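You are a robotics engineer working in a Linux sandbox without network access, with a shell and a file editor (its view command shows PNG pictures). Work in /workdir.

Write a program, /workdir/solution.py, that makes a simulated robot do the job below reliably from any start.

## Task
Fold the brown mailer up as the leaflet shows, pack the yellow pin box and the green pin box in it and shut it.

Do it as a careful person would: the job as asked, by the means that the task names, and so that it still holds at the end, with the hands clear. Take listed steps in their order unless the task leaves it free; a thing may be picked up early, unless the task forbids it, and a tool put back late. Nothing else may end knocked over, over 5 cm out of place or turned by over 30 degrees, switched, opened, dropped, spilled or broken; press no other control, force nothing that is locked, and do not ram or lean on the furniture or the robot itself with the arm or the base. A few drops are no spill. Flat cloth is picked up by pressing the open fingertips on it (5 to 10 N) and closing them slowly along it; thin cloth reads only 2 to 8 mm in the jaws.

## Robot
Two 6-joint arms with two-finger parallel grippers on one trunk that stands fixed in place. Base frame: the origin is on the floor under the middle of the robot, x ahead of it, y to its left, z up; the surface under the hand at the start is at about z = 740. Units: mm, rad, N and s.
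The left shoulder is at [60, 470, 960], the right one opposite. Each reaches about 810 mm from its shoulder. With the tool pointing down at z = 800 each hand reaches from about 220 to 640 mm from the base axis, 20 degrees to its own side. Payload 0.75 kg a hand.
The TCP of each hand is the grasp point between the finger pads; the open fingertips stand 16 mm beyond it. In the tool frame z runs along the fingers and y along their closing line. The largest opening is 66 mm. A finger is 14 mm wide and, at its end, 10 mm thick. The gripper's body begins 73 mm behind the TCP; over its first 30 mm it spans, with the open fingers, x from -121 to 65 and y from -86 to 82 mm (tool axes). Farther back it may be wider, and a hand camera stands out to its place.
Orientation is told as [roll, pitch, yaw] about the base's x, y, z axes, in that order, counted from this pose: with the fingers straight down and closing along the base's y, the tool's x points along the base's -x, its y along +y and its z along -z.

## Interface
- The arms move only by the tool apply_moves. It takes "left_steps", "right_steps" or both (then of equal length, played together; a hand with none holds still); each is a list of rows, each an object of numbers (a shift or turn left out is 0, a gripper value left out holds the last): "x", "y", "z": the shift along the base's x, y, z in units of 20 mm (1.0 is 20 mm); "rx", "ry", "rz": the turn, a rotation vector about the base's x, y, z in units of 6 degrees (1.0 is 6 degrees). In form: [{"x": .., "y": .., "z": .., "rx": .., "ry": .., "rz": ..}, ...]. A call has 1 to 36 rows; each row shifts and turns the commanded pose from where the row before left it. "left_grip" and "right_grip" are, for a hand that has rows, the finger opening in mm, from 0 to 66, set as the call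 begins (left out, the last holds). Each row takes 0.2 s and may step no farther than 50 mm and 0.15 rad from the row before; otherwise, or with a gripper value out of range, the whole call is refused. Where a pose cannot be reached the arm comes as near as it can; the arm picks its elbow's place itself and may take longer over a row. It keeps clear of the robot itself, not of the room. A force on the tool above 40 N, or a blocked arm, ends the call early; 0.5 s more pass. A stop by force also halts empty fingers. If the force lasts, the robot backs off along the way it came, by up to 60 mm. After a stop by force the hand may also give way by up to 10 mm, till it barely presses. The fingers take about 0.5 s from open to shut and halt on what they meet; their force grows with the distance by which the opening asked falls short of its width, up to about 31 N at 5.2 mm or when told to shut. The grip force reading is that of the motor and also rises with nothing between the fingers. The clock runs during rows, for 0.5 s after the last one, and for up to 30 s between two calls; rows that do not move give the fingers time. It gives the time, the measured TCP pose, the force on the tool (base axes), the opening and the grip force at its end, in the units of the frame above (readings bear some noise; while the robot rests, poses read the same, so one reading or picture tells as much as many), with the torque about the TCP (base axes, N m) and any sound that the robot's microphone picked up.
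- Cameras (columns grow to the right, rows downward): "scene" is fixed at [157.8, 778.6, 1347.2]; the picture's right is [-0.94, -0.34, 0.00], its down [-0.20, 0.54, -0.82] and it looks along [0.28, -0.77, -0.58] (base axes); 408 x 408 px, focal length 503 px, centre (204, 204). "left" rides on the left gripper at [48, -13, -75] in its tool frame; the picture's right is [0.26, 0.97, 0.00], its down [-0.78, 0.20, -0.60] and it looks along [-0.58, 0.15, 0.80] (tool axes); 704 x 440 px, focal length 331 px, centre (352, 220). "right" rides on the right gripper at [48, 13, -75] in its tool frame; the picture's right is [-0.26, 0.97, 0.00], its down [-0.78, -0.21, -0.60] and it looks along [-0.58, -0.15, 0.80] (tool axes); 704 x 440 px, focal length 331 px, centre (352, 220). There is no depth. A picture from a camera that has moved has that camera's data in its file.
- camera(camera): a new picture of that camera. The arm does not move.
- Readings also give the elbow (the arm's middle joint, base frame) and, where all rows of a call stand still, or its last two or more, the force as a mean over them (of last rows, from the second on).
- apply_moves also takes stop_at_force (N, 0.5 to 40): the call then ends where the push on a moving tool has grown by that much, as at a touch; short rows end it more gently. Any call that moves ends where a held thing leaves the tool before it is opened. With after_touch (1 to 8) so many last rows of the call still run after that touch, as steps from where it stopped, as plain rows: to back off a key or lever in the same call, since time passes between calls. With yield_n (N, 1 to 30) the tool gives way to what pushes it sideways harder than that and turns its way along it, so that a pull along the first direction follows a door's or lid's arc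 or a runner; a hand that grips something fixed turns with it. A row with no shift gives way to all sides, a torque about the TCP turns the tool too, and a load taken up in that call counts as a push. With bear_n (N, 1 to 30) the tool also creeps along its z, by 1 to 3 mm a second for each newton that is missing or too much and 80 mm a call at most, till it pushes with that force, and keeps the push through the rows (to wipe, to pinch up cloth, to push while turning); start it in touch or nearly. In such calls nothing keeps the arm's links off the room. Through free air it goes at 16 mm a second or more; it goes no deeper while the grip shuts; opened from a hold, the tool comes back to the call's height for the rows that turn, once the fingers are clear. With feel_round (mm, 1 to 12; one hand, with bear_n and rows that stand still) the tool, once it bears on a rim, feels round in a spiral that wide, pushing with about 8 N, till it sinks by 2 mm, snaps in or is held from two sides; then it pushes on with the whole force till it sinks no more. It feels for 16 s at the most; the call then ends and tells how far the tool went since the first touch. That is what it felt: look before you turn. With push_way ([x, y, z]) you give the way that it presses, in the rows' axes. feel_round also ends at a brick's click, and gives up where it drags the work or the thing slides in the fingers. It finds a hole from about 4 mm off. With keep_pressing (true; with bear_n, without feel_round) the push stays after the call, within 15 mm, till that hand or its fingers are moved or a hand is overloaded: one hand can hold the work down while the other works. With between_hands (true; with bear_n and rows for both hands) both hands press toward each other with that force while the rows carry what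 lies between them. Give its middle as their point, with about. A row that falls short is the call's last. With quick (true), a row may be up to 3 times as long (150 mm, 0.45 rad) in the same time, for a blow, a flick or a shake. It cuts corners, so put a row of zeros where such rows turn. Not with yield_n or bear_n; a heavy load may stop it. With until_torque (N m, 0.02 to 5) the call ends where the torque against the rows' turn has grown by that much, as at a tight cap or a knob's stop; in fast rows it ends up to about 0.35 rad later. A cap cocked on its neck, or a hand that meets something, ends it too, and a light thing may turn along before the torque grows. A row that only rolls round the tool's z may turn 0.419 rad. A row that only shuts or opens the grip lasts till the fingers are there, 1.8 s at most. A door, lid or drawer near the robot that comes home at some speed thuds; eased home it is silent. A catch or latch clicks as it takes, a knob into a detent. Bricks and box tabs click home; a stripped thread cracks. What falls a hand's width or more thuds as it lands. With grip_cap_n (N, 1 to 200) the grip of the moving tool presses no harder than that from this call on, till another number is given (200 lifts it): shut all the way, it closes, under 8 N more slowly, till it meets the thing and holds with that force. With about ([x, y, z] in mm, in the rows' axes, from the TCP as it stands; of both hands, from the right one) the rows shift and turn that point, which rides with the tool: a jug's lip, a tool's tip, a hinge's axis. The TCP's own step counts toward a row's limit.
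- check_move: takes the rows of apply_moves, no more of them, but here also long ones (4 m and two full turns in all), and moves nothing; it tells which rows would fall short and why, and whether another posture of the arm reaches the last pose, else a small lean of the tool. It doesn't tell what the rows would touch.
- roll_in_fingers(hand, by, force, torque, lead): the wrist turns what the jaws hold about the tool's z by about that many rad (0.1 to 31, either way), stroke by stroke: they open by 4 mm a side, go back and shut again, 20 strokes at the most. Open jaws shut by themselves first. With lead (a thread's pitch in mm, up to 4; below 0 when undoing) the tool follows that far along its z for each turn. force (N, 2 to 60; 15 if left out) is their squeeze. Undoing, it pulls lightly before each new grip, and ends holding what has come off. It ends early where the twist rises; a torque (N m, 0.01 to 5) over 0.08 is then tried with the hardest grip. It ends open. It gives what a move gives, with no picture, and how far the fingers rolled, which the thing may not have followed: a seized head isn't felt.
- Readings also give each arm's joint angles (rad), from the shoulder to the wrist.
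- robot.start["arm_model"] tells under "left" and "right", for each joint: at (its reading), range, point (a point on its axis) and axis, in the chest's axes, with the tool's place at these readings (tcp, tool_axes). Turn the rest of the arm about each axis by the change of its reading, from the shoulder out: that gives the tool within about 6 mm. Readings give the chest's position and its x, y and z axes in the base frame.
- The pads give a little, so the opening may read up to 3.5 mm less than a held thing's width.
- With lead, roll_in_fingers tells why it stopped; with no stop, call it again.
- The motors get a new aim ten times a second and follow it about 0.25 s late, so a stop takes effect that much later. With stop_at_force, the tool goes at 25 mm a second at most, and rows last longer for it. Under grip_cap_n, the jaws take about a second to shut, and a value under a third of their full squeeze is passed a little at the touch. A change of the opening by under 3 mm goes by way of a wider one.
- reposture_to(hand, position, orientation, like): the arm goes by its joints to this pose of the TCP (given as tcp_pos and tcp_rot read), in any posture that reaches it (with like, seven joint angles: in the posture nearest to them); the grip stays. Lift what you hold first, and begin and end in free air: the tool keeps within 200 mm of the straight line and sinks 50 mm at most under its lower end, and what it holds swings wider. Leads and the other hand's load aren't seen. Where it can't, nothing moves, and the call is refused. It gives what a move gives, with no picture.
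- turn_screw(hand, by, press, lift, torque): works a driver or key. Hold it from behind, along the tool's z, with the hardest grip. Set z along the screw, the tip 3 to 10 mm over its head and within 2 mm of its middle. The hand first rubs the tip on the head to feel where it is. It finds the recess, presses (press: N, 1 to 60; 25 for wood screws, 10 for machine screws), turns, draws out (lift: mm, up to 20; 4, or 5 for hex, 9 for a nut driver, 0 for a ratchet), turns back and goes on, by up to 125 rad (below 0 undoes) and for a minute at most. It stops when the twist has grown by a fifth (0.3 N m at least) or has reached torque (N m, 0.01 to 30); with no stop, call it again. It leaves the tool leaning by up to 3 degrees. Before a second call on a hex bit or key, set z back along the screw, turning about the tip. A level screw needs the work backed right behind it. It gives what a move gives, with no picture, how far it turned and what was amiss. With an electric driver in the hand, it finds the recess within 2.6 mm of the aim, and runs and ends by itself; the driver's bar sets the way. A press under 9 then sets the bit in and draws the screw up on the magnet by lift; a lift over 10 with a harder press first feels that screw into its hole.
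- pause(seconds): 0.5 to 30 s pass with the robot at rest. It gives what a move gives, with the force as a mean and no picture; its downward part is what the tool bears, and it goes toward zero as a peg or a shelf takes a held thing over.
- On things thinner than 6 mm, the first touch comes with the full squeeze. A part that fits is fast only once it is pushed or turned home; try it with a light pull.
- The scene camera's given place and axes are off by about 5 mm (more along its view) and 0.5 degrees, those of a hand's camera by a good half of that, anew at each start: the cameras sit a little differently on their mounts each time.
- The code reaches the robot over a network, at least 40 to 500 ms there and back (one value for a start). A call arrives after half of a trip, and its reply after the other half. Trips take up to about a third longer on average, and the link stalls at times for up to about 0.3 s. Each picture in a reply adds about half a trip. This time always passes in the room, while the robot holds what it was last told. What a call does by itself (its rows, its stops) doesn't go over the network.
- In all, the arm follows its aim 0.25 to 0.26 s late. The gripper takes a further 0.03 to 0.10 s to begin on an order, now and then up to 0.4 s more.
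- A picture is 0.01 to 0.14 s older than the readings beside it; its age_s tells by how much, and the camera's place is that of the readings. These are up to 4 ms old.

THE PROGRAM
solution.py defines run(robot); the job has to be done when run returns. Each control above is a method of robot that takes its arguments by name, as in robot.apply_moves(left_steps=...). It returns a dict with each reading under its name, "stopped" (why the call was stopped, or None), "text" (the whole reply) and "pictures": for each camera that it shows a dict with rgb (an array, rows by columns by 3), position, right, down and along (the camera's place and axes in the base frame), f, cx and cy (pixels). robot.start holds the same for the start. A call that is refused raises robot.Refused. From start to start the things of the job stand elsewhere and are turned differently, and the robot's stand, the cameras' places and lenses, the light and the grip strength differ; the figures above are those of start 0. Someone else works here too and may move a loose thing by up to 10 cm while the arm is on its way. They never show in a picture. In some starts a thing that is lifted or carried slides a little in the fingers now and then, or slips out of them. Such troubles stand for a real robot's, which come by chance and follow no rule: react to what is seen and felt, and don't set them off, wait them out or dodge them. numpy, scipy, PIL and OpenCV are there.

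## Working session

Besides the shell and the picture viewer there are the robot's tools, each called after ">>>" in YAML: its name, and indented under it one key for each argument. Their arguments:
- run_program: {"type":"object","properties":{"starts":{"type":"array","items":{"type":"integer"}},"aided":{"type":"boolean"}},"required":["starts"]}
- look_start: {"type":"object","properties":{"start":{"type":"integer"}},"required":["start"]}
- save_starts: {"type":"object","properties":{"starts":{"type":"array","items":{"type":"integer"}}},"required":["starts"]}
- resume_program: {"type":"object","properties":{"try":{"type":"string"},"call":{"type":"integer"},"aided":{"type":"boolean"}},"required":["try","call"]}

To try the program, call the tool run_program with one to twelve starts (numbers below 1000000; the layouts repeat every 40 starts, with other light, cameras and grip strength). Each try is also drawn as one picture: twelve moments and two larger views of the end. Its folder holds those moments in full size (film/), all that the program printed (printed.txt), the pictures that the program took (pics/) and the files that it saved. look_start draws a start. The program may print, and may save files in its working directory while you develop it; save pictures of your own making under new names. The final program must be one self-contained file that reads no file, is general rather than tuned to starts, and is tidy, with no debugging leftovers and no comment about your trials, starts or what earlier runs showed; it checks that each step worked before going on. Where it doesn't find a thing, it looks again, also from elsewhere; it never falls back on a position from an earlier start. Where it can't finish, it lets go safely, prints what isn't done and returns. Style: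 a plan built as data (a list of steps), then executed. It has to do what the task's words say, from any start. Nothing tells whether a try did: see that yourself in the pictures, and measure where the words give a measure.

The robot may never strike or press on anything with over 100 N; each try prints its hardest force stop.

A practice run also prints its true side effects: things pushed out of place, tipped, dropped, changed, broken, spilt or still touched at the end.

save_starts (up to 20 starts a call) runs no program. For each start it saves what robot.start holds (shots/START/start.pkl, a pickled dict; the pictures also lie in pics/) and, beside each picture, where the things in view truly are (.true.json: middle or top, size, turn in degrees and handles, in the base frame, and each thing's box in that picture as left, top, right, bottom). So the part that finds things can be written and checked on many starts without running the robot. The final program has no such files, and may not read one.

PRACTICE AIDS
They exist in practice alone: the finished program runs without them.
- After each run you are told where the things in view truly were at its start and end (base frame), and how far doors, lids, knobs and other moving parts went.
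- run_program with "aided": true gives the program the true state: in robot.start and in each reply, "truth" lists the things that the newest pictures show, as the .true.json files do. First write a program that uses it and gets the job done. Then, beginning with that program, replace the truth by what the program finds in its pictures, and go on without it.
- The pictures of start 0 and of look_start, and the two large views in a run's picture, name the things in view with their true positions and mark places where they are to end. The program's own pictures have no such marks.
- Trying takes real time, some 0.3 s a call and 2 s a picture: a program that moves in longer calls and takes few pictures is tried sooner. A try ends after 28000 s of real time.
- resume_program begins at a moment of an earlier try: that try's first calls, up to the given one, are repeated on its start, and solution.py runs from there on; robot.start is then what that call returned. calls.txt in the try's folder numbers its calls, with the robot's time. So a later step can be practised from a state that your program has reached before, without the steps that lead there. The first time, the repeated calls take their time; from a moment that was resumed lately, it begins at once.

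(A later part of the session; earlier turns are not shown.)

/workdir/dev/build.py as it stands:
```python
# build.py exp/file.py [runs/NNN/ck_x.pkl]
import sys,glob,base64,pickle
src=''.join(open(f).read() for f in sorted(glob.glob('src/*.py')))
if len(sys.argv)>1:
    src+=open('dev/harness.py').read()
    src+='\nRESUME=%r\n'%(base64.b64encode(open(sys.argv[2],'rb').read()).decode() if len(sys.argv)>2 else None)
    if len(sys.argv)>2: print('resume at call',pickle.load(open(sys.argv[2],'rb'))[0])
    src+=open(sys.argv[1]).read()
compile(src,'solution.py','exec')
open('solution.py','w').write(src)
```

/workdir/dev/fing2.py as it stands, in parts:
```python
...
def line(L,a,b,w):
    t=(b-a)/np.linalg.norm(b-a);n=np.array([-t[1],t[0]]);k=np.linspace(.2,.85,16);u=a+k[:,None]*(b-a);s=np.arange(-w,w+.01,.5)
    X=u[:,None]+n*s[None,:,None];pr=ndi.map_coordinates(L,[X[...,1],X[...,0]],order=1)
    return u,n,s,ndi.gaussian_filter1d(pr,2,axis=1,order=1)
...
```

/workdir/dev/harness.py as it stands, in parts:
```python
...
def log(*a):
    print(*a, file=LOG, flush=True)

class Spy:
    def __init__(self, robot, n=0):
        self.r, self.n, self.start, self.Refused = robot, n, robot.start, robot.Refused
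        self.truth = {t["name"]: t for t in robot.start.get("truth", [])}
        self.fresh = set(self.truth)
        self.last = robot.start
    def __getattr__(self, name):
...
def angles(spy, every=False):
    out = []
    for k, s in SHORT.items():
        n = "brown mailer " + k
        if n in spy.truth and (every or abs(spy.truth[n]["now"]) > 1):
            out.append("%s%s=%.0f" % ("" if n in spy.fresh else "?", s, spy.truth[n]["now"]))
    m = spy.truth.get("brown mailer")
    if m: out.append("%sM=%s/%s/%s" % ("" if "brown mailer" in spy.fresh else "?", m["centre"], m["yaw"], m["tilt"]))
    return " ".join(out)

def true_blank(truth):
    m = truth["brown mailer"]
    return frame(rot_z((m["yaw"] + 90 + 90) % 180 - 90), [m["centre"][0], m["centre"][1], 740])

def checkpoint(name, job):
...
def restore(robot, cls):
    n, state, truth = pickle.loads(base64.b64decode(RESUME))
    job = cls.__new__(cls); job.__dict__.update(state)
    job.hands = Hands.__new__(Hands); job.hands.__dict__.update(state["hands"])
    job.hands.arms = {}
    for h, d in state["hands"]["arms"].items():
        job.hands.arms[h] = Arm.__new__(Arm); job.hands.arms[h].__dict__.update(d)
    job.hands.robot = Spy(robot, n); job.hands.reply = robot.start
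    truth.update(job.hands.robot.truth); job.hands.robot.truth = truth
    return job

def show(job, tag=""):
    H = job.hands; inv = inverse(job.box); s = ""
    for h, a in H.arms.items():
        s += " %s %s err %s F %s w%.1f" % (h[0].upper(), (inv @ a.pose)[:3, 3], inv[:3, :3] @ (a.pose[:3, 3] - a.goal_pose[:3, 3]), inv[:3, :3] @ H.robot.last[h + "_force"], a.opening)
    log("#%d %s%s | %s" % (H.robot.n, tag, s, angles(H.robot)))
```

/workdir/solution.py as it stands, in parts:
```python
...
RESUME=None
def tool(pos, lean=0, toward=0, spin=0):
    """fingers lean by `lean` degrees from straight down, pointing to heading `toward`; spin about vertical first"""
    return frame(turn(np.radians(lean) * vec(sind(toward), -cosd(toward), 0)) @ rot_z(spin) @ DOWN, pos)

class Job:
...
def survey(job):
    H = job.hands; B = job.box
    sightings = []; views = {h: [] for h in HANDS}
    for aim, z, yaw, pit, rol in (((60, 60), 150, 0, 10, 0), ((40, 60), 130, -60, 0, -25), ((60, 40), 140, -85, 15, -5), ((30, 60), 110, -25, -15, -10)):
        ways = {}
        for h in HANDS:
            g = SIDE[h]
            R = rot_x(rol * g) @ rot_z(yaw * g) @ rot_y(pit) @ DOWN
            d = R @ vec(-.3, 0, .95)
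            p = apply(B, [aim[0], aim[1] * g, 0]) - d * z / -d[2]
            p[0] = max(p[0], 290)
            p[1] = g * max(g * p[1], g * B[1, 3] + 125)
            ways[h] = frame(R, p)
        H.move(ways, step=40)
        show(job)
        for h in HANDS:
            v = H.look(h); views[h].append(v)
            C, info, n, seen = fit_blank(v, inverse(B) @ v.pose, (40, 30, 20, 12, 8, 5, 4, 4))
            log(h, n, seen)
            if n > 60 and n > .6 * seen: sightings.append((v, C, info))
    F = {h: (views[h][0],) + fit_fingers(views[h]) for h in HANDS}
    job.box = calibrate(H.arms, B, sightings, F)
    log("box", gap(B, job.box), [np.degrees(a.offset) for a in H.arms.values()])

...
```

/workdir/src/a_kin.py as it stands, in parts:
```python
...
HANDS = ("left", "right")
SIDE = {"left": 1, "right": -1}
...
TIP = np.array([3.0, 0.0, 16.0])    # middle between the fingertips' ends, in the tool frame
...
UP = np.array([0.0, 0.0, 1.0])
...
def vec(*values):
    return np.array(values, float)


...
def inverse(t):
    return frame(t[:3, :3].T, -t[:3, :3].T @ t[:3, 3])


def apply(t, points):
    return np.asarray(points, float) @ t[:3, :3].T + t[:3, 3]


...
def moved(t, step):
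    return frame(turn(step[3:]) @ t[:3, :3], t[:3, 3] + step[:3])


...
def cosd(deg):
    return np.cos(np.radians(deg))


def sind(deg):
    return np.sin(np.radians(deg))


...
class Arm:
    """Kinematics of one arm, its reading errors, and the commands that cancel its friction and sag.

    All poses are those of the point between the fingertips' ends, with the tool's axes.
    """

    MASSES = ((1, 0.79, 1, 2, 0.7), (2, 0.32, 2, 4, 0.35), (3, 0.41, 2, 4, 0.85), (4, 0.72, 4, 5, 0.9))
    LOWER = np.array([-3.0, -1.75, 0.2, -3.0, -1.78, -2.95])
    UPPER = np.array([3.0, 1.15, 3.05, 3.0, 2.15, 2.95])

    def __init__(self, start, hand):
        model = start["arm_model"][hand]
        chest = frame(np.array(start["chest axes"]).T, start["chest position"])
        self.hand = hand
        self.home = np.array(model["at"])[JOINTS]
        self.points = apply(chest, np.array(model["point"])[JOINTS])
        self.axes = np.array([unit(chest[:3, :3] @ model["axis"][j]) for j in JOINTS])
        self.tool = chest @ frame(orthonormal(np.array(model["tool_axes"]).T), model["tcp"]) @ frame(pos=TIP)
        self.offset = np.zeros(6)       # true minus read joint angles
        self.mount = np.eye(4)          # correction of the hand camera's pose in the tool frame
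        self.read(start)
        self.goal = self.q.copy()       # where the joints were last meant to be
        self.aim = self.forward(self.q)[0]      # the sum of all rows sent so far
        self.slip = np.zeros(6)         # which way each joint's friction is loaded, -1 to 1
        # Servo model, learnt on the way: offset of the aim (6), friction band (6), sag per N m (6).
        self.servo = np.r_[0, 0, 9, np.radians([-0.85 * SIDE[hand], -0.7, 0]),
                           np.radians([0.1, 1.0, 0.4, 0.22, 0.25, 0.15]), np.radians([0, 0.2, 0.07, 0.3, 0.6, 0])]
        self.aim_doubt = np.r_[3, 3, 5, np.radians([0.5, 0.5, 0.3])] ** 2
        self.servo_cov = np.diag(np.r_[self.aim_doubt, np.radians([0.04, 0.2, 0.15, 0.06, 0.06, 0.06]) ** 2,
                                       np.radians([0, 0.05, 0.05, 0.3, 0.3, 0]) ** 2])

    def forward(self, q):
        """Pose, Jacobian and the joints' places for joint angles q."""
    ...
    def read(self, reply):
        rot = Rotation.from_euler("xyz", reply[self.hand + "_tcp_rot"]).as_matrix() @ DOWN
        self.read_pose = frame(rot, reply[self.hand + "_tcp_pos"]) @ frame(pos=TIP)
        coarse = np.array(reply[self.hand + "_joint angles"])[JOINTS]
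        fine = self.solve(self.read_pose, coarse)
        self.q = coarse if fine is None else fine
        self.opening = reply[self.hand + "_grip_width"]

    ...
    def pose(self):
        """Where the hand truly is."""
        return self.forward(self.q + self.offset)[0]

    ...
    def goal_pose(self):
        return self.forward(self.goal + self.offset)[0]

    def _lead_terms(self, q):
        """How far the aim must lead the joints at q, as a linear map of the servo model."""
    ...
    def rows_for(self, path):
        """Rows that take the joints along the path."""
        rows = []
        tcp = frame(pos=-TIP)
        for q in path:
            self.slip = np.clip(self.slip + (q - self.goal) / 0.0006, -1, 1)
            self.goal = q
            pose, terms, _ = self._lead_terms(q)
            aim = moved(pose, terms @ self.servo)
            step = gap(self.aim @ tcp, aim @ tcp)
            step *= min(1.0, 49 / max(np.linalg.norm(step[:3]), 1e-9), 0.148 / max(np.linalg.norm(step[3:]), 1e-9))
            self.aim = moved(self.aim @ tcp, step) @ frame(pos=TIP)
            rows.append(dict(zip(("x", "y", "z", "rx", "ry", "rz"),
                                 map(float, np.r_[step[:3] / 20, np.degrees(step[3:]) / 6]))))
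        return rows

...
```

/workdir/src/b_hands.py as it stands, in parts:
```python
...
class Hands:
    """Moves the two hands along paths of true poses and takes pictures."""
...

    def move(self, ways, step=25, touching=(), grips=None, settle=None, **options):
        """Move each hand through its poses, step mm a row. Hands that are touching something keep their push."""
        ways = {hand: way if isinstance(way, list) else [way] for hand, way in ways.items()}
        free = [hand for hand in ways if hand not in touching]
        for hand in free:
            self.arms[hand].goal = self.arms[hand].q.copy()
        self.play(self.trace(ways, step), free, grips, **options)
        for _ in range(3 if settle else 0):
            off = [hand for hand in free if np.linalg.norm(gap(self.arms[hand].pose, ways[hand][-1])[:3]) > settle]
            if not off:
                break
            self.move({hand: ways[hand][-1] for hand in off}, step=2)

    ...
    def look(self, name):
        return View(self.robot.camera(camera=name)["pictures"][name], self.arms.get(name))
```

>>> run_program:
  starts: [38]
  aided: true

```text
start 38: the program crashed; ended at 9 s after 7 calls; force stops 1, the hardest at 40 N; side effects: none; picture: runs/010_start38/film.png
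truly, at the start (base frame, mm): brown mailer middle [343.0, 13.0, 741.0], turned -92.0 degrees; yellow pin box middle [388.0, 283.0, 748.0], turned -130.0 degrees; brown mailer inside top [347.0, 12.0, 743.0], turned -92.0 degrees; green pin box middle [416.0, -288.0, 748.0], turned 139.0 degrees; brown mailer left outer wall middle [347.0, 133.0, 741.0], turned to -0.0 degrees (shut 90.0, open 0.0); brown mailer left wall top middle [348.0, 164.0, 741.0], turned to -0.0 degrees (shut 90.0, open 0.0); brown mailer left front ear middle [269.0, 127.0, 741.0], turned to -0.0 degrees (shut 90.0, open 0.0); brown mailer left inner wall middle [349.0, 194.0, 741.0], turned to -0.0 degrees (shut 90.0, open 0.0); brown mailer left back ear middle [424.0, 123.0, 741.0], turned to 0.0 degrees (shut 90.0, open 0.0); brown mailer front wall middle [265.0, 15.0, 741.0], turned to 0.0 degrees (shut 90.0, open 0.0); brown mailer back wall middle [423.0, 10.0, 741.0], turned to -0.0 degrees (shut 90.0, open 0.0); brown mailer left lid wing middle [503.0, 110.0, 741.0], turned to 0.0 degrees (shut 90.0, open 0.0); brown mailer right wall top middle [339.0, -139.0, 741.0], turned to -0.0 degrees (shut 90.0, open 0.0); brown mailer right outer wall middle [340.0, -108.0, 741.0], turned to -0.0 degrees (shut 90.0, open 0.0); brown mailer right inner wall middle [338.0, -169.0, 741.0], turned to -0.0 degrees (shut 90.0, open 0.0); brown mailer right back ear middle [418.0, -102.0, 741.0], turned to 0.0 degrees (shut 90.0, open 0.0)
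truly, at the end (base frame, mm): brown mailer middle [343.0, 13.0, 741.0], turned -92.0 degrees; yellow pin box middle [388.0, 283.0, 748.0], turned -130.0 degrees; brown mailer inside top [347.0, 12.0, 743.0], turned -92.0 degrees; green pin box middle [416.0, -288.0, 748.0], turned 139.0 degrees; brown mailer left back ear middle [424.0, 123.0, 741.0], turned to 0.0 degrees (shut 90.0, open 0.0); brown mailer right back ear middle [418.0, -102.0, 741.0], turned to 0.0 degrees (shut 90.0, open 0.0); brown mailer left outer wall middle [347.0, 133.0, 741.0], turned to -0.0 degrees (shut 90.0, open 0.0); brown mailer left wall top middle [348.0, 164.0, 741.0], turned to -0.0 degrees (shut 90.0, open 0.0); brown mailer right wall top middle [339.0, -139.0, 741.0], turned to -0.0 degrees (shut 90.0, open 0.0); brown mailer left inner wall middle [349.0, 194.0, 741.0], turned to -0.0 degrees (shut 90.0, open 0.0); brown mailer right outer wall middle [340.0, -108.0, 741.0], turned to -0.0 degrees (shut 90.0, open 0.0); brown mailer right inner wall middle [338.0, -169.0, 741.0], turned to -0.0 degrees (shut 90.0, open 0.0); brown mailer left lid wing middle [503.0, 110.0, 741.0], turned to 0.0 degrees (shut 90.0, open 0.0); brown mailer right lid wing middle [497.0, -94.0, 741.0], turned to 0.0 degrees (shut 90.0, open 0.0); brown mailer back wall middle [423.0, 10.0, 741.0], turned to -0.0 degrees (shut 90.0, open 0.0); brown mailer left front ear middle [269.0, 127.0, 741.0], turned to -0.0 degrees (shut 90.0, open 0.0)
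truly, parts that move: brown mailer left outer wall turns from 90 (shut) to 0 (open) degrees: -0 at the start, -0 to -0 on the way, -0 at the end; brown mailer left wall top turns from 90 (shut) to 0 (open) degrees: -0 at the start, -0 to -0 on the way, -0 at the end; brown mailer left front ear turns from 90 (shut) to 0 (open) degrees: -0 at the start, -0 to -0 on the way, -0 at the end; brown mailer left inner wall turns from 90 (shut) to 0 (open) degrees: -0 at the start, -0 to -0 on the way, -0 at the end; brown mailer left back ear turns from 90 (shut) to 0 (open) degrees: 0 at the start, 0 to 0 on the way, 0 at the end; brown mailer front wall turns from 90 (shut) to 0 (open) degrees: 0 at the start, 0 to 0 on the way, 0 at the end; brown mailer back wall turns from 90 (shut) to 0 (open) degrees: -0 at the start, -0 to -0 on the way, -0 at the end; brown mailer left lid wing turns from 90 (shut) to 0 (open) degrees: 0 at the start, 0 to 0 on the way, 0 at the end
Traceback (most recent call last):
  File "solution.py", line 609, in run
    survey(job)
    ~~~~~~^^^^^
  File "solution.py", line 596, in survey
    H.move(ways, step=40)
    ~~~~~~^^^^^^^^^^^^^^^
  File "solution.py", line 283, in move
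    self.play(self.trace(ways, step), free, grips, **options)
    ~~~~~~~~~^^^^^^^^^^^^^^^^^^^^^^^^^^^^^^^^^^^^^^^^^^^^^^^^
  File "solution.py", line 275, in play
    self._send({hand: path[part] for hand, path in paths.items()}, free, **options)
    ~~~~~~~~~~^^^^^^^^^^^^^^^^^^^^^^^^^^^^^^^^^^^^^^^^^^^^^^^^^^^^^^^^^^^^^^^^^^^^^
  File "solution.py", line 245, in _send
    raise Trouble("a move was stopped: " + self.reply["stopped"])
<run_path>.Trouble: a move was stopped: stopped in row 7 (right hand): the force on the tool passed its limit at 40 N (the readings are from after the stop) (hand on the other arm); the commanded pose is now the measured one
```

```bash
cd /workdir; sed -i 's/g \* B\[1, 3\] + 125/g * B[1, 3] + 175/' exp/e1.py; python - <<'E'
s=open('exp/e1.py').read()
open('exp/common.py','w').write(s[:s.index('def run')])
E
sed -i "s#src+=open(sys.argv\[1\]).read()#src+=open('exp/common.py').read()+open(sys.argv[1]).read()#" dev/build.py
cat > exp/e1.py <<'E'
def run(robot):
    job = Job(); job.hands = H = Hands(Spy(robot)); job.box = true_blank(H.robot.truth)
    survey(job)
    checkpoint("cal", job)
    out = []
    H.move({"right": tool((380, -260, 900), 45, 90, 90), "left": tool((380, 120, 900), 0, 0, 0)})
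    for spin, w in ((0, 66), (0, 0), (-45, 0), (-90, 0), (-90, 66), (-135, 0), (-180, 0)):
        H.move({"left": tool((380, 120, 880), 0, 0, spin)}, grips={"left": w})
        v = H.look("right"); out.append((v.rgb, v.focal, v.centre, v.pose, H.arms["left"].pose, H.arms["left"].forward(H.arms["left"].q + H.arms["left"].offset)[2], w))
        pickle.dump(out, open("out.pkl", "wb"))
    H.move({"left": tool((380, 120, 880), 0, 0, -40)})
    H.look("scene")
    M = lambda *a, **k: job.box @ tool(*a, **k)
    H.move({h: M((0, SIDE[h] * 170, 80), 25, -90 * SIDE[h], -20 * SIDE[h]) for h in HANDS}, grips={h: 0 for h in HANDS}, settle=1.5)
    show(job)
    checkpoint("ready", job)
    for z in (30, 15, 10, 6, 3, 0, -3, -6, -9, -6, -3, 0, 5, 30):
        H.move({h: M((0, SIDE[h] * 80, z), 25, -90 * SIDE[h], -20 * SIDE[h]) for h in HANDS}, step=10, touching=HANDS if z < 8 else ())
        show(job, "z%d" % z)
E
python dev/build.py exp/e1.py
```

```text
(no output)
```

>>> run_program:
  starts: [38]
  aided: true

```text
start 38: the program crashed; ended at 13 s after 12 calls; force stops 0; side effects: none; picture: runs/011_start38/film.png
truly, at the start (base frame, mm): brown mailer middle [343.0, 13.0, 741.0], turned -92.0 degrees; yellow pin box middle [388.0, 283.0, 748.0], turned -130.0 degrees; brown mailer inside top [347.0, 12.0, 743.0], turned -92.0 degrees; green pin box middle [416.0, -288.0, 748.0], turned 139.0 degrees; brown mailer left outer wall middle [347.0, 133.0, 741.0], turned to -0.0 degrees (shut 90.0, open 0.0); brown mailer left wall top middle [348.0, 164.0, 741.0], turned to -0.0 degrees (shut 90.0, open 0.0); brown mailer left front ear middle [269.0, 127.0, 741.0], turned to -0.0 degrees (shut 90.0, open 0.0); brown mailer left inner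 wall middle [349.0, 194.0, 741.0], turned to -0.0 degrees (shut 90.0, open 0.0); brown mailer left back ear middle [424.0, 123.0, 741.0], turned to 0.0 degrees (shut 90.0, open 0.0); brown mailer front wall middle [265.0, 15.0, 741.0], turned to 0.0 degrees (shut 90.0, open 0.0); brown mailer back wall middle [423.0, 10.0, 741.0], turned to -0.0 degrees (shut 90.0, open 0.0); brown mailer left lid wing middle [503.0, 110.0, 741.0], turned to 0.0 degrees (shut 90.0, open 0.0); brown mailer right wall top middle [339.0, -139.0, 741.0], turned to -0.0 degrees (shut 90.0, open 0.0); brown mailer right outer wall middle [340.0, -108.0, 741.0], turned to -0.0 degrees (shut 90.0, open 0.0); brown mailer right inner wall middle [338.0, -169.0, 741.0], turned to -0.0 degrees (shut 90.0, open 0.0); brown mailer right back ear middle [418.0, -102.0, 741.0], turned to 0.0 degrees (shut 90.0, open 0.0)
truly, at the end (base frame, mm): brown mailer middle [343.0, 13.0, 741.0], turned -92.0 degrees; yellow pin box middle [388.0, 283.0, 748.0], turned -130.0 degrees; brown mailer inside top [347.0, 12.0, 743.0], turned -92.0 degrees; green pin box middle [416.0, -288.0, 748.0], turned 139.0 degrees; brown mailer right inner wall middle [338.0, -169.0, 741.0], turned to -0.0 degrees (shut 90.0, open 0.0); brown mailer right wall top middle [339.0, -139.0, 741.0], turned to -0.0 degrees (shut 90.0, open 0.0); brown mailer left wall top middle [348.0, 164.0, 741.0], turned to -0.0 degrees (shut 90.0, open 0.0); brown mailer left inner wall middle [349.0, 194.0, 741.0], turned to -0.0 degrees (shut 90.0, open 0.0); brown mailer left front ear middle [269.0, 127.0, 741.0], turned to -0.0 degrees (shut 90.0, open 0.0); brown mailer right outer wall middle [340.0, -108.0, 741.0], turned to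 -0.0 degrees (shut 90.0, open 0.0); brown mailer left outer wall middle [347.0, 133.0, 741.0], turned to -0.0 degrees (shut 90.0, open 0.0); brown mailer right front ear middle [263.0, -98.0, 741.0], turned to -0.0 degrees (shut 90.0, open 0.0); brown mailer right back ear middle [418.0, -102.0, 741.0], turned to 0.0 degrees (shut 90.0, open 0.0); brown mailer left back ear middle [424.0, 123.0, 741.0], turned to 0.0 degrees (shut 90.0, open 0.0); brown mailer front wall middle [265.0, 15.0, 741.0], turned to 0.0 degrees (shut 90.0, open 0.0); brown mailer right lid wing middle [497.0, -94.0, 741.0], turned to 0.0 degrees (shut 90.0, open 0.0)
truly, parts that move: brown mailer left outer wall turns from 90 (shut) to 0 (open) degrees: -0 at the start, -0 to -0 on the way, -0 at the end; brown mailer left wall top turns from 90 (shut) to 0 (open) degrees: -0 at the start, -0 to -0 on the way, -0 at the end; brown mailer left front ear turns from 90 (shut) to 0 (open) degrees: -0 at the start, -0 to -0 on the way, -0 at the end; brown mailer left inner wall turns from 90 (shut) to 0 (open) degrees: -0 at the start, -0 to -0 on the way, -0 at the end; brown mailer left back ear turns from 90 (shut) to 0 (open) degrees: 0 at the start, 0 to 0 on the way, 0 at the end; brown mailer front wall turns from 90 (shut) to 0 (open) degrees: 0 at the start, 0 to 0 on the way, 0 at the end; brown mailer back wall turns from 90 (shut) to 0 (open) degrees: -0 at the start, -0 to -0 on the way, -0 at the end; brown mailer left lid wing turns from 90 (shut) to 0 (open) degrees: 0 at the start, 0 to 0 on the way, 0 at the end
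Traceback (most recent call last):
  File "solution.py", line 610, in run
    checkpoint("cal", job)
    ~~~~~~~~~~^^^^^^^^^^^^
  File "solution.py", line 556, in checkpoint
    log("== checkpoint", name, "call", spy.n, "time", spy.last["time"])
                                                      ~~~~~~~~^^^^^^^^
KeyError: 'time'
```

```bash
cd /workdir; sed -i 's/            self.last = r$/            self.last = {**self.last, **r}/' dev/harness.py
cat > dev/dry.py <<'E'
# dry run of solution.py on an ideal robot: dry.py START
import sys,pickle,os,numpy as np,runpy,traceback
from scipy.spatial.transform import Rotation as Rot
os.makedirs('/tmp/dry',exist_ok=True);st=pickle.load(open(f'/workdir/shots/{sys.argv[1]}/start.pkl','rb'))
import json
st['truth']=[t for c in('scene','left','right') for t in json.load(open(f'/workdir/shots/{sys.argv[1]}/pics/000_{c}.true.json'))['things']]
os.chdir('/tmp/dry');G=runpy.run_path('/workdir/solution.py');G=G['run'].__globals__
cur={}
orig=G['Arm'].rows_for
def rows_for(self,path):
    cur[self.hand]=(self,path);return orig(self,path)
G['Arm'].rows_for=rows_for
G['Arm'].learn=lambda s,b:None
class R:
    class Refused(Exception):pass
    start=st;last={k:v for k,v in st.items() if k!='pictures'};rows=0
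    def apply_moves(s,**k):
        r=dict(s.last)
        for h in('left','right'):
            if h+'_steps' in k:
                a,p=cur[h];T=a.forward(p[-1])[0]@G['frame'](pos=-G['TIP']);n=len(p);assert 0<n<=36
                r[h+'_tcp_pos']=list(T[:3,3]);r[h+'_tcp_rot']=list(Rot.from_matrix(T[:3,:3]@G['DOWN']).as_euler('xyz'))
                r[h+'_joint angles']=list(np.insert(p[-1],2,0));r[h+'_grip_width']=k.get(h+'_grip',r[h+'_grip_width'])
        r['time']+=.2*n+.7;s.last=r;return r
    def camera(s,camera): return {'pictures':st['pictures']}
    def pause(s,seconds): return s.last
if G.get('RESUME'):
    import base64
    state=pickle.loads(base64.b64decode(G['RESUME']))[1]
    for h,d in state['hands']['arms'].items():
        T=d['read_pose']@G['frame'](pos=-G['TIP'])
        R.last[h+'_tcp_pos']=list(T[:3,3]);R.last[h+'_tcp_rot']=list(Rot.from_matrix(T[:3,:3]@G['DOWN']).as_euler('xyz'));R.last[h+'_joint angles']=list(np.insert(d['q'],2,0));R.last[h+'_grip_width']=d['opening']
r=R()
try: G['run'](r);print('dry ok, time',round(r.last['time']))
except BaseException: print(traceback.format_exc()[-900:]);os.system('tail -2 log.txt')
E
cat runs/011_start38/log.txt; python dev/build.py exp/e1.py runs/011_start38/ck_cal.pkl; python - <<'E'
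s=open('/workdir/exp/e1.py').read()
s=s.replace('''    job = Job(); job.hands = H = Hands(Spy(robot)); job.box = true_blank(H.robot.truth)
    survey(job)
    checkpoint("cal", job)
''','''    job, H = begin(robot)
''')
open('/workdir/exp/e1.py','w').write(s)
open('/workdir/exp/common.py','a').write('''
def begin(robot):
    if RESUME:
        job = restore(robot, Job)
    else:
        job = Job(); job.hands = Hands(Spy(robot)); job.box = true_blank(job.hands.robot.truth)
        survey(job)
        checkpoint("cal", job)
    return job, job.hands

''')
E
python dev/build.py exp/e1.py runs/011_start38/ck_cal.pkl; python dev/dry.py 38
```

```text
#1  L [ 36.  176.8 148.9] err [-0.1  0.4 -1.1] F [-12.5   9.1  -0.9] w66.3 R [  44.5 -172.8  150.8] err [0.4 0.8 0.8] F [2.6 2.6 6. ] w65.8 | M=[343.0, 13.0, 741.0]/-92.0/0
left 85 85
right 104 108
#4  L [ 10.5 174.5 130.3] err [ 0.5 -1.   0.3] F [13.4 -7.8 -2.6] w66.3 R [  17.2 -175.3  128.7] err [-0.8 -0.8 -1.3] F [13.8 10.7 -2.6] w65.8 | M=[343.0, 13.0, 741.0]/-92.0/0
left 209 214
right 215 220
#7  L [ 53.1 177.9 138.7] err [-1.5  0.9 -1.3] F [-12.6  12.6  -1.4] w66.3 R [  62.9 -174.1  140. ] err [-1.2 -1.3  0. ] F [-12.  -14.6  -1.4] w65.8 | M=[343.0, 13.0, 741.0]/-92.0/0
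left 274 274
right 278 285
#10  L [-40.1 173.3 110.6] err [ 1.7 -0.4  0.6] F [10.  -9.8 -3.8] w66.3 R [ -34.3 -175.3  110.2] err [-0.5  1.   0.2] F [ 9.6 13.  -4.1] w65.8 | M=[343.0, 13.0, 741.0]/-92.0/0
left 192 202
right 169 183
box [ 5.6 -0.8  2.1  0.   0.  -0. ] [array([ 2. ,  0. , -0.2, -4.2, -3.2,  1.6]), array([-2. , -0. , -0. ,  2.8,  1. , -0.7])]
resume at call 12
resume at call 12
dry ok, time 39
```

>>> resume_program:
  try: "runs/011_start38"
  call: 12
  aided: true

```text
start 38: the program ran to its end; ended at 59 s after 34 calls; force stops 0; side effects: none; picture: runs/012_start38/film.png
truly, at the start (base frame, mm): brown mailer middle [343.0, 13.0, 741.0], turned -92.0 degrees; yellow pin box middle [388.0, 283.0, 748.0], turned -130.0 degrees; brown mailer inside top [347.0, 12.0, 743.0], turned -92.0 degrees; green pin box middle [416.0, -288.0, 748.0], turned 139.0 degrees; brown mailer left outer wall middle [347.0, 133.0, 741.0], turned to -0.0 degrees (shut 90.0, open 0.0); brown mailer left wall top middle [348.0, 164.0, 741.0], turned to -0.0 degrees (shut 90.0, open 0.0); brown mailer left front ear middle [269.0, 127.0, 741.0], turned to -0.0 degrees (shut 90.0, open 0.0); brown mailer left inner wall middle [349.0, 194.0, 741.0], turned to -0.0 degrees (shut 90.0, open 0.0); brown mailer left back ear middle [424.0, 123.0, 741.0], turned to 0.0 degrees (shut 90.0, open 0.0); brown mailer front wall middle [265.0, 15.0, 741.0], turned to 0.0 degrees (shut 90.0, open 0.0); brown mailer back wall middle [423.0, 10.0, 741.0], turned to -0.0 degrees (shut 90.0, open 0.0); brown mailer left lid wing middle [503.0, 110.0, 741.0], turned to 0.0 degrees (shut 90.0, open 0.0); brown mailer right wall top middle [339.0, -139.0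, 741.0], turned to -0.0 degrees (shut 90.0, open 0.0); brown mailer right outer wall middle [340.0, -108.0, 741.0], turned to -0.0 degrees (shut 90.0, open 0.0); brown mailer right inner wall middle [338.0, -169.0, 741.0], turned to -0.0 degrees (shut 90.0, open 0.0); brown mailer right back ear middle [418.0, -102.0, 741.0], turned to 0.0 degrees (shut 90.0, open 0.0)
truly, at the end (base frame, mm): brown mailer middle [343.0, 12.0, 742.0], turned -91.0 degrees; yellow pin box middle [388.0, 283.0, 748.0], turned -130.0 degrees; brown mailer inside top [347.0, 12.0, 743.0], turned -91.0 degrees; brown mailer left outer wall middle [346.0, 133.0, 742.0], turned to -0.0 degrees (shut 90.0, open 0.0); brown mailer right outer wall middle [340.0, -109.0, 742.0], turned to 0.1 degrees (shut 90.0, open 0.0); brown mailer left wall top middle [347.0, 164.0, 742.0], turned to 0.0 degrees (shut 90.0, open 0.0); brown mailer right wall top middle [340.0, -140.0, 742.0], turned to -0.1 degrees (shut 90.0, open 0.0); brown mailer left back ear middle [423.0, 123.0, 742.0], turned to 0.0 degrees (shut 90.0, open 0.0); brown mailer right back ear middle [418.0, -102.0, 742.0], turned to 0.0 degrees (shut 90.0, open 0.0); brown mailer left front ear middle [268.0, 126.0, 742.0], turned to 0.0 degrees (shut 90.0, open 0.0); brown mailer left inner wall middle [347.0, 194.0, 742.0], turned to -0.0 degrees (shut 90.0, open 0.0); brown mailer right inner wall middle [339.0, -170.0, 742.0], turned to -0.0 degrees (shut 90.0, open 0.0); brown mailer back wall middle [422.0, 10.0, 742.0], turned to -0.0 degrees (shut 90.0, open 0.0); brown mailer front wall middle [264.0, 14.0, 742.0], turned to 0.1 degrees (shut 90.0, open 0.0); brown mailer left lid wing middle [502.0, 110.0, 742.0],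 turned to 0.0 degrees (shut 90.0, open 0.0); brown mailer right lid wing middle [498.0, -93.0, 742.0], turned to 0.1 degrees (shut 90.0, open 0.0)
truly, parts that move: brown mailer left outer wall turns from 90 (shut) to 0 (open) degrees: -0 at the start, -0 to -0 on the way, -0 at the end; brown mailer left wall top turns from 90 (shut) to 0 (open) degrees: -0 at the start, -0 to -0 on the way, 0 at the end; brown mailer left front ear turns from 90 (shut) to 0 (open) degrees: -0 at the start, -0 to -0 on the way, 0 at the end; brown mailer left inner wall turns from 90 (shut) to 0 (open) degrees: -0 at the start, -0 to -0 on the way, -0 at the end; brown mailer left back ear turns from 90 (shut) to 0 (open) degrees: 0 at the start, 0 to 0 on the way, 0 at the end; brown mailer front wall turns from 90 (shut) to 0 (open) degrees: 0 at the start, 0 to 0.2 on the way, 0.1 at the end; brown mailer back wall turns from 90 (shut) to 0 (open) degrees: -0 at the start, -0 to -0 on the way, -0 at the end; brown mailer left lid wing turns from 90 (shut) to 0 (open) degrees: 0 at the start, 0 to 0 on the way, 0 at the end
```

```bash
cd /workdir; cut -c1-150 runs/012_start38/log.txt; cat > dev/grip_view.py <<'E'
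import sys,pickle
exec(''.join(open('src/'+f).read() for f in('a_kin.py',)))
out=pickle.load(open('runs/012_start38/out.pkl','rb'));ims=[]
for rgb,f,c,cam,tip,pts,w in [out[i] for i in (0,1,3,4)]:
    # rectify onto the vertical plane through the tool axis
    s=2;u,v=np.meshgrid(np.arange(-150,150,1/s),np.arange(260,-20,-1/s))
    P=tip[:3,3]+u[...,None]*vec(1,0,0)+v[...,None]*UP
    q=apply(inverse(cam),P);px=(q[...,:2]/q[...,2:]*f+c).astype('f4')
    im=cv2.remap(rgb[...,::-1].copy(),px[...,0],px[...,1],cv2.INTER_CUBIC);im=(255*(im/255.)**.6).astype('u1')
    for x in range(-150,151,50): cv2.line(im,((x+150)*s,0),((x+150)*s,600),(0,255,255),1)
    for z in range(0,261,50): cv2.line(im,(0,(260-z)*s),(600,(260-z)*s),(0,255,255),1)
    ims.append(im);print((cam[:3,3]-tip[:3,3]).round())
cv2.imwrite('dev/s.png',np.vstack([np.hstack(ims[:2]),np.hstack(ims[2:])]))
E
python dev/grip_view.py
```

```text
#32  L [ -0.5 170.7  78.9] err [-0.5  0.7 -1.1] F [12.2 -5.  -6. ] w0.1 R [   0.6 -170.2   80.2] err [ 0.6 -0.2  0.2] F [ 0.2  0.2 -7.9] w0.0 | M=[343
== checkpoint ready call 32 time 42.7
#33 z30 L [-1.2 80.1 30.6] err [-1.2  0.1  0.6] F [-10.1   8.8   4.3] w0.1 R [  1.1 -79.5  31.1] err [1.1 0.5 1.1] F [ -7.5 -11.7   5.8] w0.0 | M=[343
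#34 z15 L [-0.3 78.9 15.3] err [-0.3 -1.1  0.3] F [-10.3   7.3   5.9] w0.1 R [ -0.6 -79.4  16.4] err [-0.6  0.6  1.4] F [3.2 4.9 5.3] w0.0 | M=[343.0,
#35 z10 L [ 0.7 79.6 10.5] err [ 0.7 -0.4  0.5] F [ 3.4 -2.7  4.3] w0.1 R [ -0.6 -80.4  10.9] err [-0.6 -0.4  0.9] F [0.4 0.8 6.7] w0.0 | M=[343.0, 13
#36 z6 L [-0.1 80.6  6.6] err [-0.1  0.6  0.6] F [-4.2  3.4  5.7] w0.1 R [  1.8 -80.4   6.8] err [ 1.8 -0.4  0.8] F [-1.1 -2.7  5.1] w0.0 | M=[344.0, 
#37 z3 L [ 1.8 79.5  6.1] err [ 1.8 -0.5  3.1] F [-13.9  11.   11. ] w0.1 R [  1.5 -80.1   3.6] err [ 1.5 -0.1  0.6] F [-6.4 -9.7  8.3] w0.0 | M=[345.
#38 z0 L [ 2.6 78.4  4.8] err [ 2.6 -1.6  4.8] F [-10.1   8.7  10.9] w0.1 R [  2.1 -79.1   2.9] err [2.1 0.9 2.9] F [ -8.5 -14.6  11.9] w0.0 | M=[345.
#39 z-3 L [ 3.6 78.2  4. ] err [ 3.6 -1.8  7. ] F [-14.7  12.5  15.2] w0.1 R [  2.6 -78.9   2.5] err [2.6 1.1 5.5] F [ -9.7 -15.5  15. ] w0.0 | M=[346
#40 z-6 L [ 4.3 77.8  4. ] err [ 4.3 -2.2 10. ] F [-12.2  13.9  20.2] w0.1 R [  2.7 -78.8   2.3] err [2.7 1.3 8.3] F [-13.6 -19.3  19.8] w0.0 | M=[346
#41 z-9 L [ 6.1 77.1  3.8] err [ 6.2 -2.9 12.8] F [-8.6 12.9 22.8] w0.1 R [  3.9 -78.2   2.2] err [ 3.9  1.8 11.2] F [ -9.1 -17.1  24. ] w0.0 | M=[347
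#42 z-6 L [ 5.9 77.1  4.1] err [ 5.9 -2.9 10.1] F [ 2.4 -1.5  1.5] w0.1 R [  3.8 -78.3   2.7] err [3.8 1.7 8.7] F [-1.1 -3.9  2.9] w0.0 | M=[348.0, 12
#43 z-3 L [ 5.  77.5  4.4] err [ 5.  -2.5  7.4] F [13.1 -9.9 -5.5] w0.1 R [  3.7 -78.3   3.4] err [3.7 1.7 6.4] F [ 8.5  9.9 -3.9] w0.0 | M=[347.0, 12
#44 z0 L [ 4.1 77.8  4.4] err [ 4.1 -2.2  4.4] F [ 11.1 -10.1  -7.3] w0.1 R [  3.5 -78.9   3.5] err [3.5 1.1 3.5] F [ 6.1  7.4 -5.8] w0.0 | M=[347.0, 
#45 z5 L [ 0.9 79.6  5. ] err [ 0.9 -0.4 -0. ] F [10.4 -9.8 -9.8] w0.1 R [  1.4 -80.    4. ] err [ 1.4  0.  -1. ] F [  7.3   9.4 -10.2] w0.0 | M=[345.
#46 z30 L [-1.3 81.7 27.7] err [-1.3  1.7 -2.3] F [ 4.7 -4.5 -9.2] w0.1 R [ -1.  -79.3  28.4] err [-1.   0.7 -1.6] F [ 9.2 11.5 -9.6] w0.0 | M=[343.0,
[ -14. -472.   51.]
[ -12. -473.   53.]
[ -11. -472.   53.]
[ -12. -473.   54.]
```

View /workdir/dev/s.png

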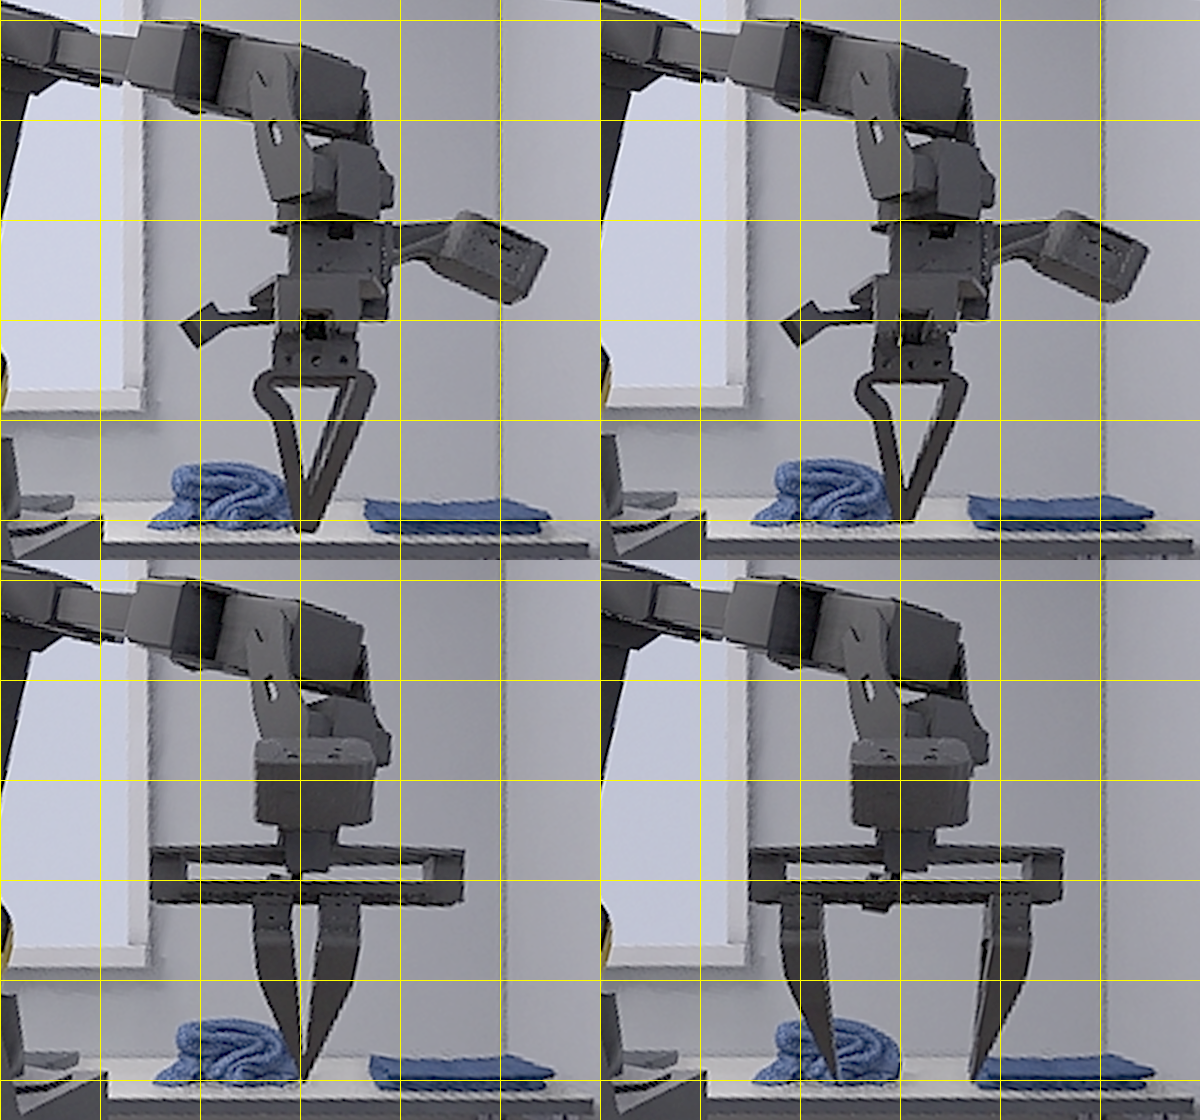

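```bash
cd /workdir; cat > dev/stiff.py <<'E'
import sys,pickle
exec(''.join(open('src/'+f).read() for f in('a_kin.py',)))
np.set_printoptions(precision=2,suppress=True,linewidth=200)
for run in ('008_start11','008_start38','009_start38'):
  try: st,log=pickle.load(open(f'runs/{run}/out.pkl','rb'))
  except Exception as e: print(run,e);continue
  for h in HANDS:
    a=Arm(st,h);D=[];T=[];Q=[]
    for Q_,r in log:
        a.read(r);_,J,_=a.forward(a.q);pose=a.forward(a.q)[0]
        F=np.array(r[h+'_force']);M=np.array(r[h+'_ft_torque'])+np.cross(-pose[:3,:3]@TIP/1000,F)
        T.append(J[:3].T@F/1000+J[3:].T@M);D.append(Q_[h][-1]-a.q)
    D=np.array(D);T=np.array(T);n=len(D)//8*8
    D=D[:n].reshape(-1,8,6);T=T[:n].reshape(-1,8,6);D=D-D.mean(1,keepdims=True);Tm=T;T=T-T.mean(1,keepdims=True)
    print(run,h,'K',-(D*T).sum((0,1))/(D*D).sum((0,1)),'corr',-(D*T).sum((0,1))/np.sqrt((D*D).sum((0,1))*(T*T).sum((0,1))),'fric',np.percentile(abs(T),80,axis=(0,1)),'mean',Tm.mean((0,1)))
E
python dev/stiff.py
```

```text
008_start11 [Errno 2] No such file or directory: 'runs/008_start11/out.pkl'
008_start38 [Errno 2] No such file or directory: 'runs/008_start38/out.pkl'
009_start38 left K [ 41.98  79.56 402.34   1.62   7.62  -0.59] corr [ 0.14  0.69  0.86  0.03  0.02 -0.05] fric [0.91 2.2  3.84 0.47 1.99 0.1 ] mean [-0.07  0.55  0.05 -0.02 -0.14 -0.01]
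009_start38 right K [  3.4   72.77 385.42  -9.34  49.03   0.31] corr [ 0.01  0.63  0.89 -0.15  0.16  0.03] fric [0.96 2.39 4.14 0.49 2.12 0.1 ] mean [-0.06  0.6   0.01 -0.03 -0.2  -0.  ]
```

```bash
cd /workdir; python - <<'E'
s=open('src/a_kin.py').read()
s=s.replace('''    LOWER = np''','''    STIFFNESS = np.array([500, 280, 700, 120, 450, 40]) * 1000.0    # N mm per rad
    LOWER = np''')
s=s.replace('''        # Servo model, learnt''','''        self.push = np.zeros(3)         # the force that the fingertips are to put on what they touch
        # Servo model, learnt''')
s=s.replace('''            self.slip = np.clip(self.slip + (q - self.goal) / 0.0006, -1, 1)
            self.goal = q
            pose, terms, _ = self._lead_terms(q)
            aim = moved(pose, terms @ self.servo)
''','''            self.slip = np.clip(self.slip + (q - self.goal) / 0.0006, -1, 1)
            self.goal = q
            pose, terms, jac = self._lead_terms(q)
            aim = moved(pose, terms @ self.servo + jac @ (self.push @ jac[:3] / self.STIFFNESS))
''')
open('src/a_kin.py','w').write(s)
s=open('src/b_hands.py').read()
s=s.replace("touching=(), grips=None, settle=None, **options):","touching=(), push=None, grips=None, settle=None, **options):")
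s=s.replace('''        free = [hand for hand in ways if hand not in touching]
''','''        push = push or {}
        free = [hand for hand in ways if hand not in touching and hand not in push]
        for hand in ways:
            self.arms[hand].push = np.array(push.get(hand, (0, 0, 0)), float)
''')
open('src/b_hands.py','w').write(s)
s=open('dev/harness.py').read()
s=s.replace("job.hands.arms[h].__dict__.update(d)","job.hands.arms[h].push = np.zeros(3); job.hands.arms[h].__dict__.update(d)")
s=s.replace('''s += " %s %s err %s F %s w%.1f" % (h[0].upper(), (inv @ a.pose)[:3, 3], inv[:3, :3] @ (a.pose[:3, 3] - a.goal_pose[:3, 3]), inv[:3, :3] @ H.robot.last[h + "_force"], a.opening)''',
'''if h in hands: s += " %s%s e%s F%s w%.0f" % (h[0].upper(), fmt((inv @ a.pose)[:3, 3]), fmt(inv[:3, :3] @ (a.pose[:3, 3] - a.goal_pose[:3, 3])), fmt(inv[:3, :3] @ H.robot.last[h + "_force"]), a.opening)''')
s=s.replace('def show(job, tag=""):','def fmt(v, d=0):\n    return "(" + ",".join("%.*f" % (d, x + 0.) for x in v).replace("-0,", "0,") + ")"\n\ndef show(job, tag="", hands=HANDS):')
s=s.replace('''m["centre"], m["yaw"], m["tilt"]''','''fmt(m["centre"]), int(m["yaw"]), m["tilt"]''')
open('dev/harness.py','w').write(s)
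E
cat > exp/e2.py <<'E'
def run(robot):
    job, H = begin(robot)
    M = lambda *a, **k: job.box @ tool(*a, **k)
    hold = lambda z: M((25, 60, z), 35, -90, -60)
    def lift(a, r, dz=0):
        return M((-51.5 - r * cosd(a) - 2, -50, 2 + r * sind(a) + dz), 25, 20, 90)
    H.move({"left": hold(30), "right": lift(0, 66, 30)}, grips={h: 0 for h in HANDS}); show(job)
    H.move({"left": hold(5), "right": lift(0, 66, 3)}, step=8); show(job)
    H.move({"left": hold(4)}, push={"left": (0, 0, -14)}); show(job)
    H.move({"right": lift(0, 64, 0)}, step=3, push={"right": (0, 0, -3)}); show(job)
    H.look("scene")
    checkpoint("pre", job)
    for a, r in ((0, 58), (0, 55), (0, 52), (3, 52), (6, 52), (10, 52), (15, 52), (20, 51), (30, 50), (45, 48), (60, 45), (75, 45), (90, 45)):
        H.move({"right": lift(a, r)}, step=4, touching=HANDS); show(job, "a%d" % a, ["right"])
        if a in (10, 30, 90): H.look("scene"); H.look("left")
    H.move({"right": [lift(90, 45), lift(30, 90)]}, step=8); show(job)
    H.robot.pause(seconds=3); show(job)
    H.look("scene")
    checkpoint("up", job)
E
python dev/build.py exp/e2.py runs/012_start38/ck_ready.pkl; python dev/dry.py 38
```

```text
resume at call 32
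dry ok, time 24
```

>>> resume_program:
  try: "runs/012_start38"
  call: 32
  aided: true

```text
start 38: the program crashed; ended at 45 s after 1 calls; force stops 0; side effects: none; picture: runs/013_start38/film.png
truly, at the start (base frame, mm): brown mailer middle [343.0, 13.0, 741.0], turned -92.0 degrees; yellow pin box middle [388.0, 283.0, 748.0], turned -130.0 degrees; brown mailer inside top [347.0, 12.0, 743.0], turned -92.0 degrees; green pin box middle [416.0, -288.0, 748.0], turned 139.0 degrees; brown mailer left outer wall middle [347.0, 133.0, 741.0], turned to -0.0 degrees (shut 90.0, open 0.0); brown mailer left wall top middle [348.0, 164.0, 741.0], turned to -0.0 degrees (shut 90.0, open 0.0); brown mailer left front ear middle [269.0, 127.0, 741.0], turned to -0.0 degrees (shut 90.0, open 0.0); brown mailer left inner wall middle [349.0, 194.0, 741.0], turned to -0.0 degrees (shut 90.0, open 0.0); brown mailer left back ear middle [424.0, 123.0, 741.0], turned to 0.0 degrees (shut 90.0, open 0.0); brown mailer front wall middle [265.0, 15.0, 741.0], turned to 0.0 degrees (shut 90.0, open 0.0); brown mailer back wall middle [423.0, 10.0, 741.0], turned to -0.0 degrees (shut 90.0, open 0.0); brown mailer left lid wing middle [503.0, 110.0, 741.0], turned to 0.0 degrees (shut 90.0, open 0.0); brown mailer right wall top middle [339.0, -139.0, 741.0], turned to -0.0 degrees (shut 90.0, open 0.0); brown mailer right outer wall middle [340.0, -108.0, 741.0], turned to -0.0 degrees (shut 90.0, open 0.0); brown mailer right inner wall middle [338.0, -169.0, 741.0], turned to -0.0 degrees (shut 90.0, open 0.0); brown mailer right back ear middle [418.0, -102.0, 741.0], turned to 0.0 degrees (shut 90.0, open 0.0)
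truly, at the end (base frame, mm): brown mailer middle [343.0, 13.0, 741.0], turned -92.0 degrees; yellow pin box middle [388.0, 283.0, 748.0], turned -130.0 degrees; brown mailer inside top [347.0, 12.0, 743.0], turned -92.0 degrees; brown mailer left outer wall middle [347.0, 133.0, 741.0], turned to -0.0 degrees (shut 90.0, open 0.0); brown mailer right front ear middle [263.0, -98.0, 741.0], turned to -0.0 degrees (shut 90.0, open 0.0); brown mailer left back ear middle [424.0, 123.0, 741.0], turned to 0.0 degrees (shut 90.0, open 0.0); brown mailer front wall middle [265.0, 15.0, 741.0], turned to 0.0 degrees (shut 90.0, open 0.0); brown mailer left wall top middle [348.0, 164.0, 741.0], turned to -0.0 degrees (shut 90.0, open 0.0); brown mailer back wall middle [423.0, 10.0, 741.0], turned to -0.0 degrees (shut 90.0, open 0.0); brown mailer left front ear middle [269.0, 127.0, 741.0], turned to -0.0 degrees (shut 90.0, open 0.0); brown mailer left inner wall middle [349.0, 194.0, 741.0], turned to -0.0 degrees (shut 90.0, open 0.0); brown mailer right outer wall middle [340.0, -108.0, 741.0], turned to -0.0 degrees (shut 90.0, open 0.0); brown mailer left lid wing middle [503.0, 110.0, 741.0], turned to 0.0 degrees (shut 90.0, open 0.0); brown mailer right wall top middle [339.0, -139.0, 741.0], turned to -0.0 degrees (shut 90.0, open 0.0); brown mailer lid middle [500.0, 8.0, 741.0], turned to -0.0 degrees (shut 90.0, open 0.0); brown mailer right inner wall middle [338.0, -169.0, 741.0], turned to -0.0 degrees (shut 90.0, open 0.0)
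truly, parts that move: brown mailer left outer wall turns from 90 (shut) to 0 (open) degrees: -0 at the start, -0 to -0 on the way, -0 at the end; brown mailer left wall top turns from 90 (shut) to 0 (open) degrees: -0 at the start, -0 to -0 on the way, -0 at the end; brown mailer left front ear turns from 90 (shut) to 0 (open) degrees: -0 at the start, -0 to -0 on the way, -0 at the end; brown mailer left inner wall turns from 90 (shut) to 0 (open) degrees: -0 at the start, -0 to -0 on the way, -0 at the end; brown mailer left back ear turns from 90 (shut) to 0 (open) degrees: 0 at the start, 0 to 0 on the way, 0 at the end; brown mailer front wall turns from 90 (shut) to 0 (open) degrees: 0 at the start, 0 to 0 on the way, 0 at the end; brown mailer back wall turns from 90 (shut) to 0 (open) degrees: -0 at the start, -0 to -0 on the way, -0 at the end; brown mailer left lid wing turns from 90 (shut) to 0 (open) degrees: 0 at the start, 0 to 0 on the way, 0 at the end
Traceback (most recent call last):
  File "solution.py", line 631, in run
    H.move({"left": hold(30), "right": lift(0, 66, 30)}, grips={h: 0 for h in HANDS}); show(job)
    ~~~~~~^^^^^^^^^^^^^^^^^^^^^^^^^^^^^^^^^^^^^^^^^^^^^^^^^^^^^^^^^^^^^^^^^^^^^^^^^^^
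  File "solution.py", line 288, in move
    self.play(self.trace(ways, step), free, grips, **options)
    ~~~~~~~~~^^^^^^^^^^^^^^^^^^^^^^^^^^^^^^^^^^^^^^^^^^^^^^^^
  File "solution.py", line 277, in play
    self._send({hand: path[part] for hand, path in paths.items()}, free, **options)
    ~~~~~~~~~~^^^^^^^^^^^^^^^^^^^^^^^^^^^^^^^^^^^^^^^^^^^^^^^^^^^^^^^^^^^^^^^^^^^^^
  File "solution.py", line 249, in _send
    raise Trouble(short[0] + ": " + self.reply[short[0]])
<run_path>.Trouble: right hand out of reach, approached as far as the arm can: row 12 (row 12: the arm would meet the robot's body; short by 6.0 mm and 0.052 rad)
```

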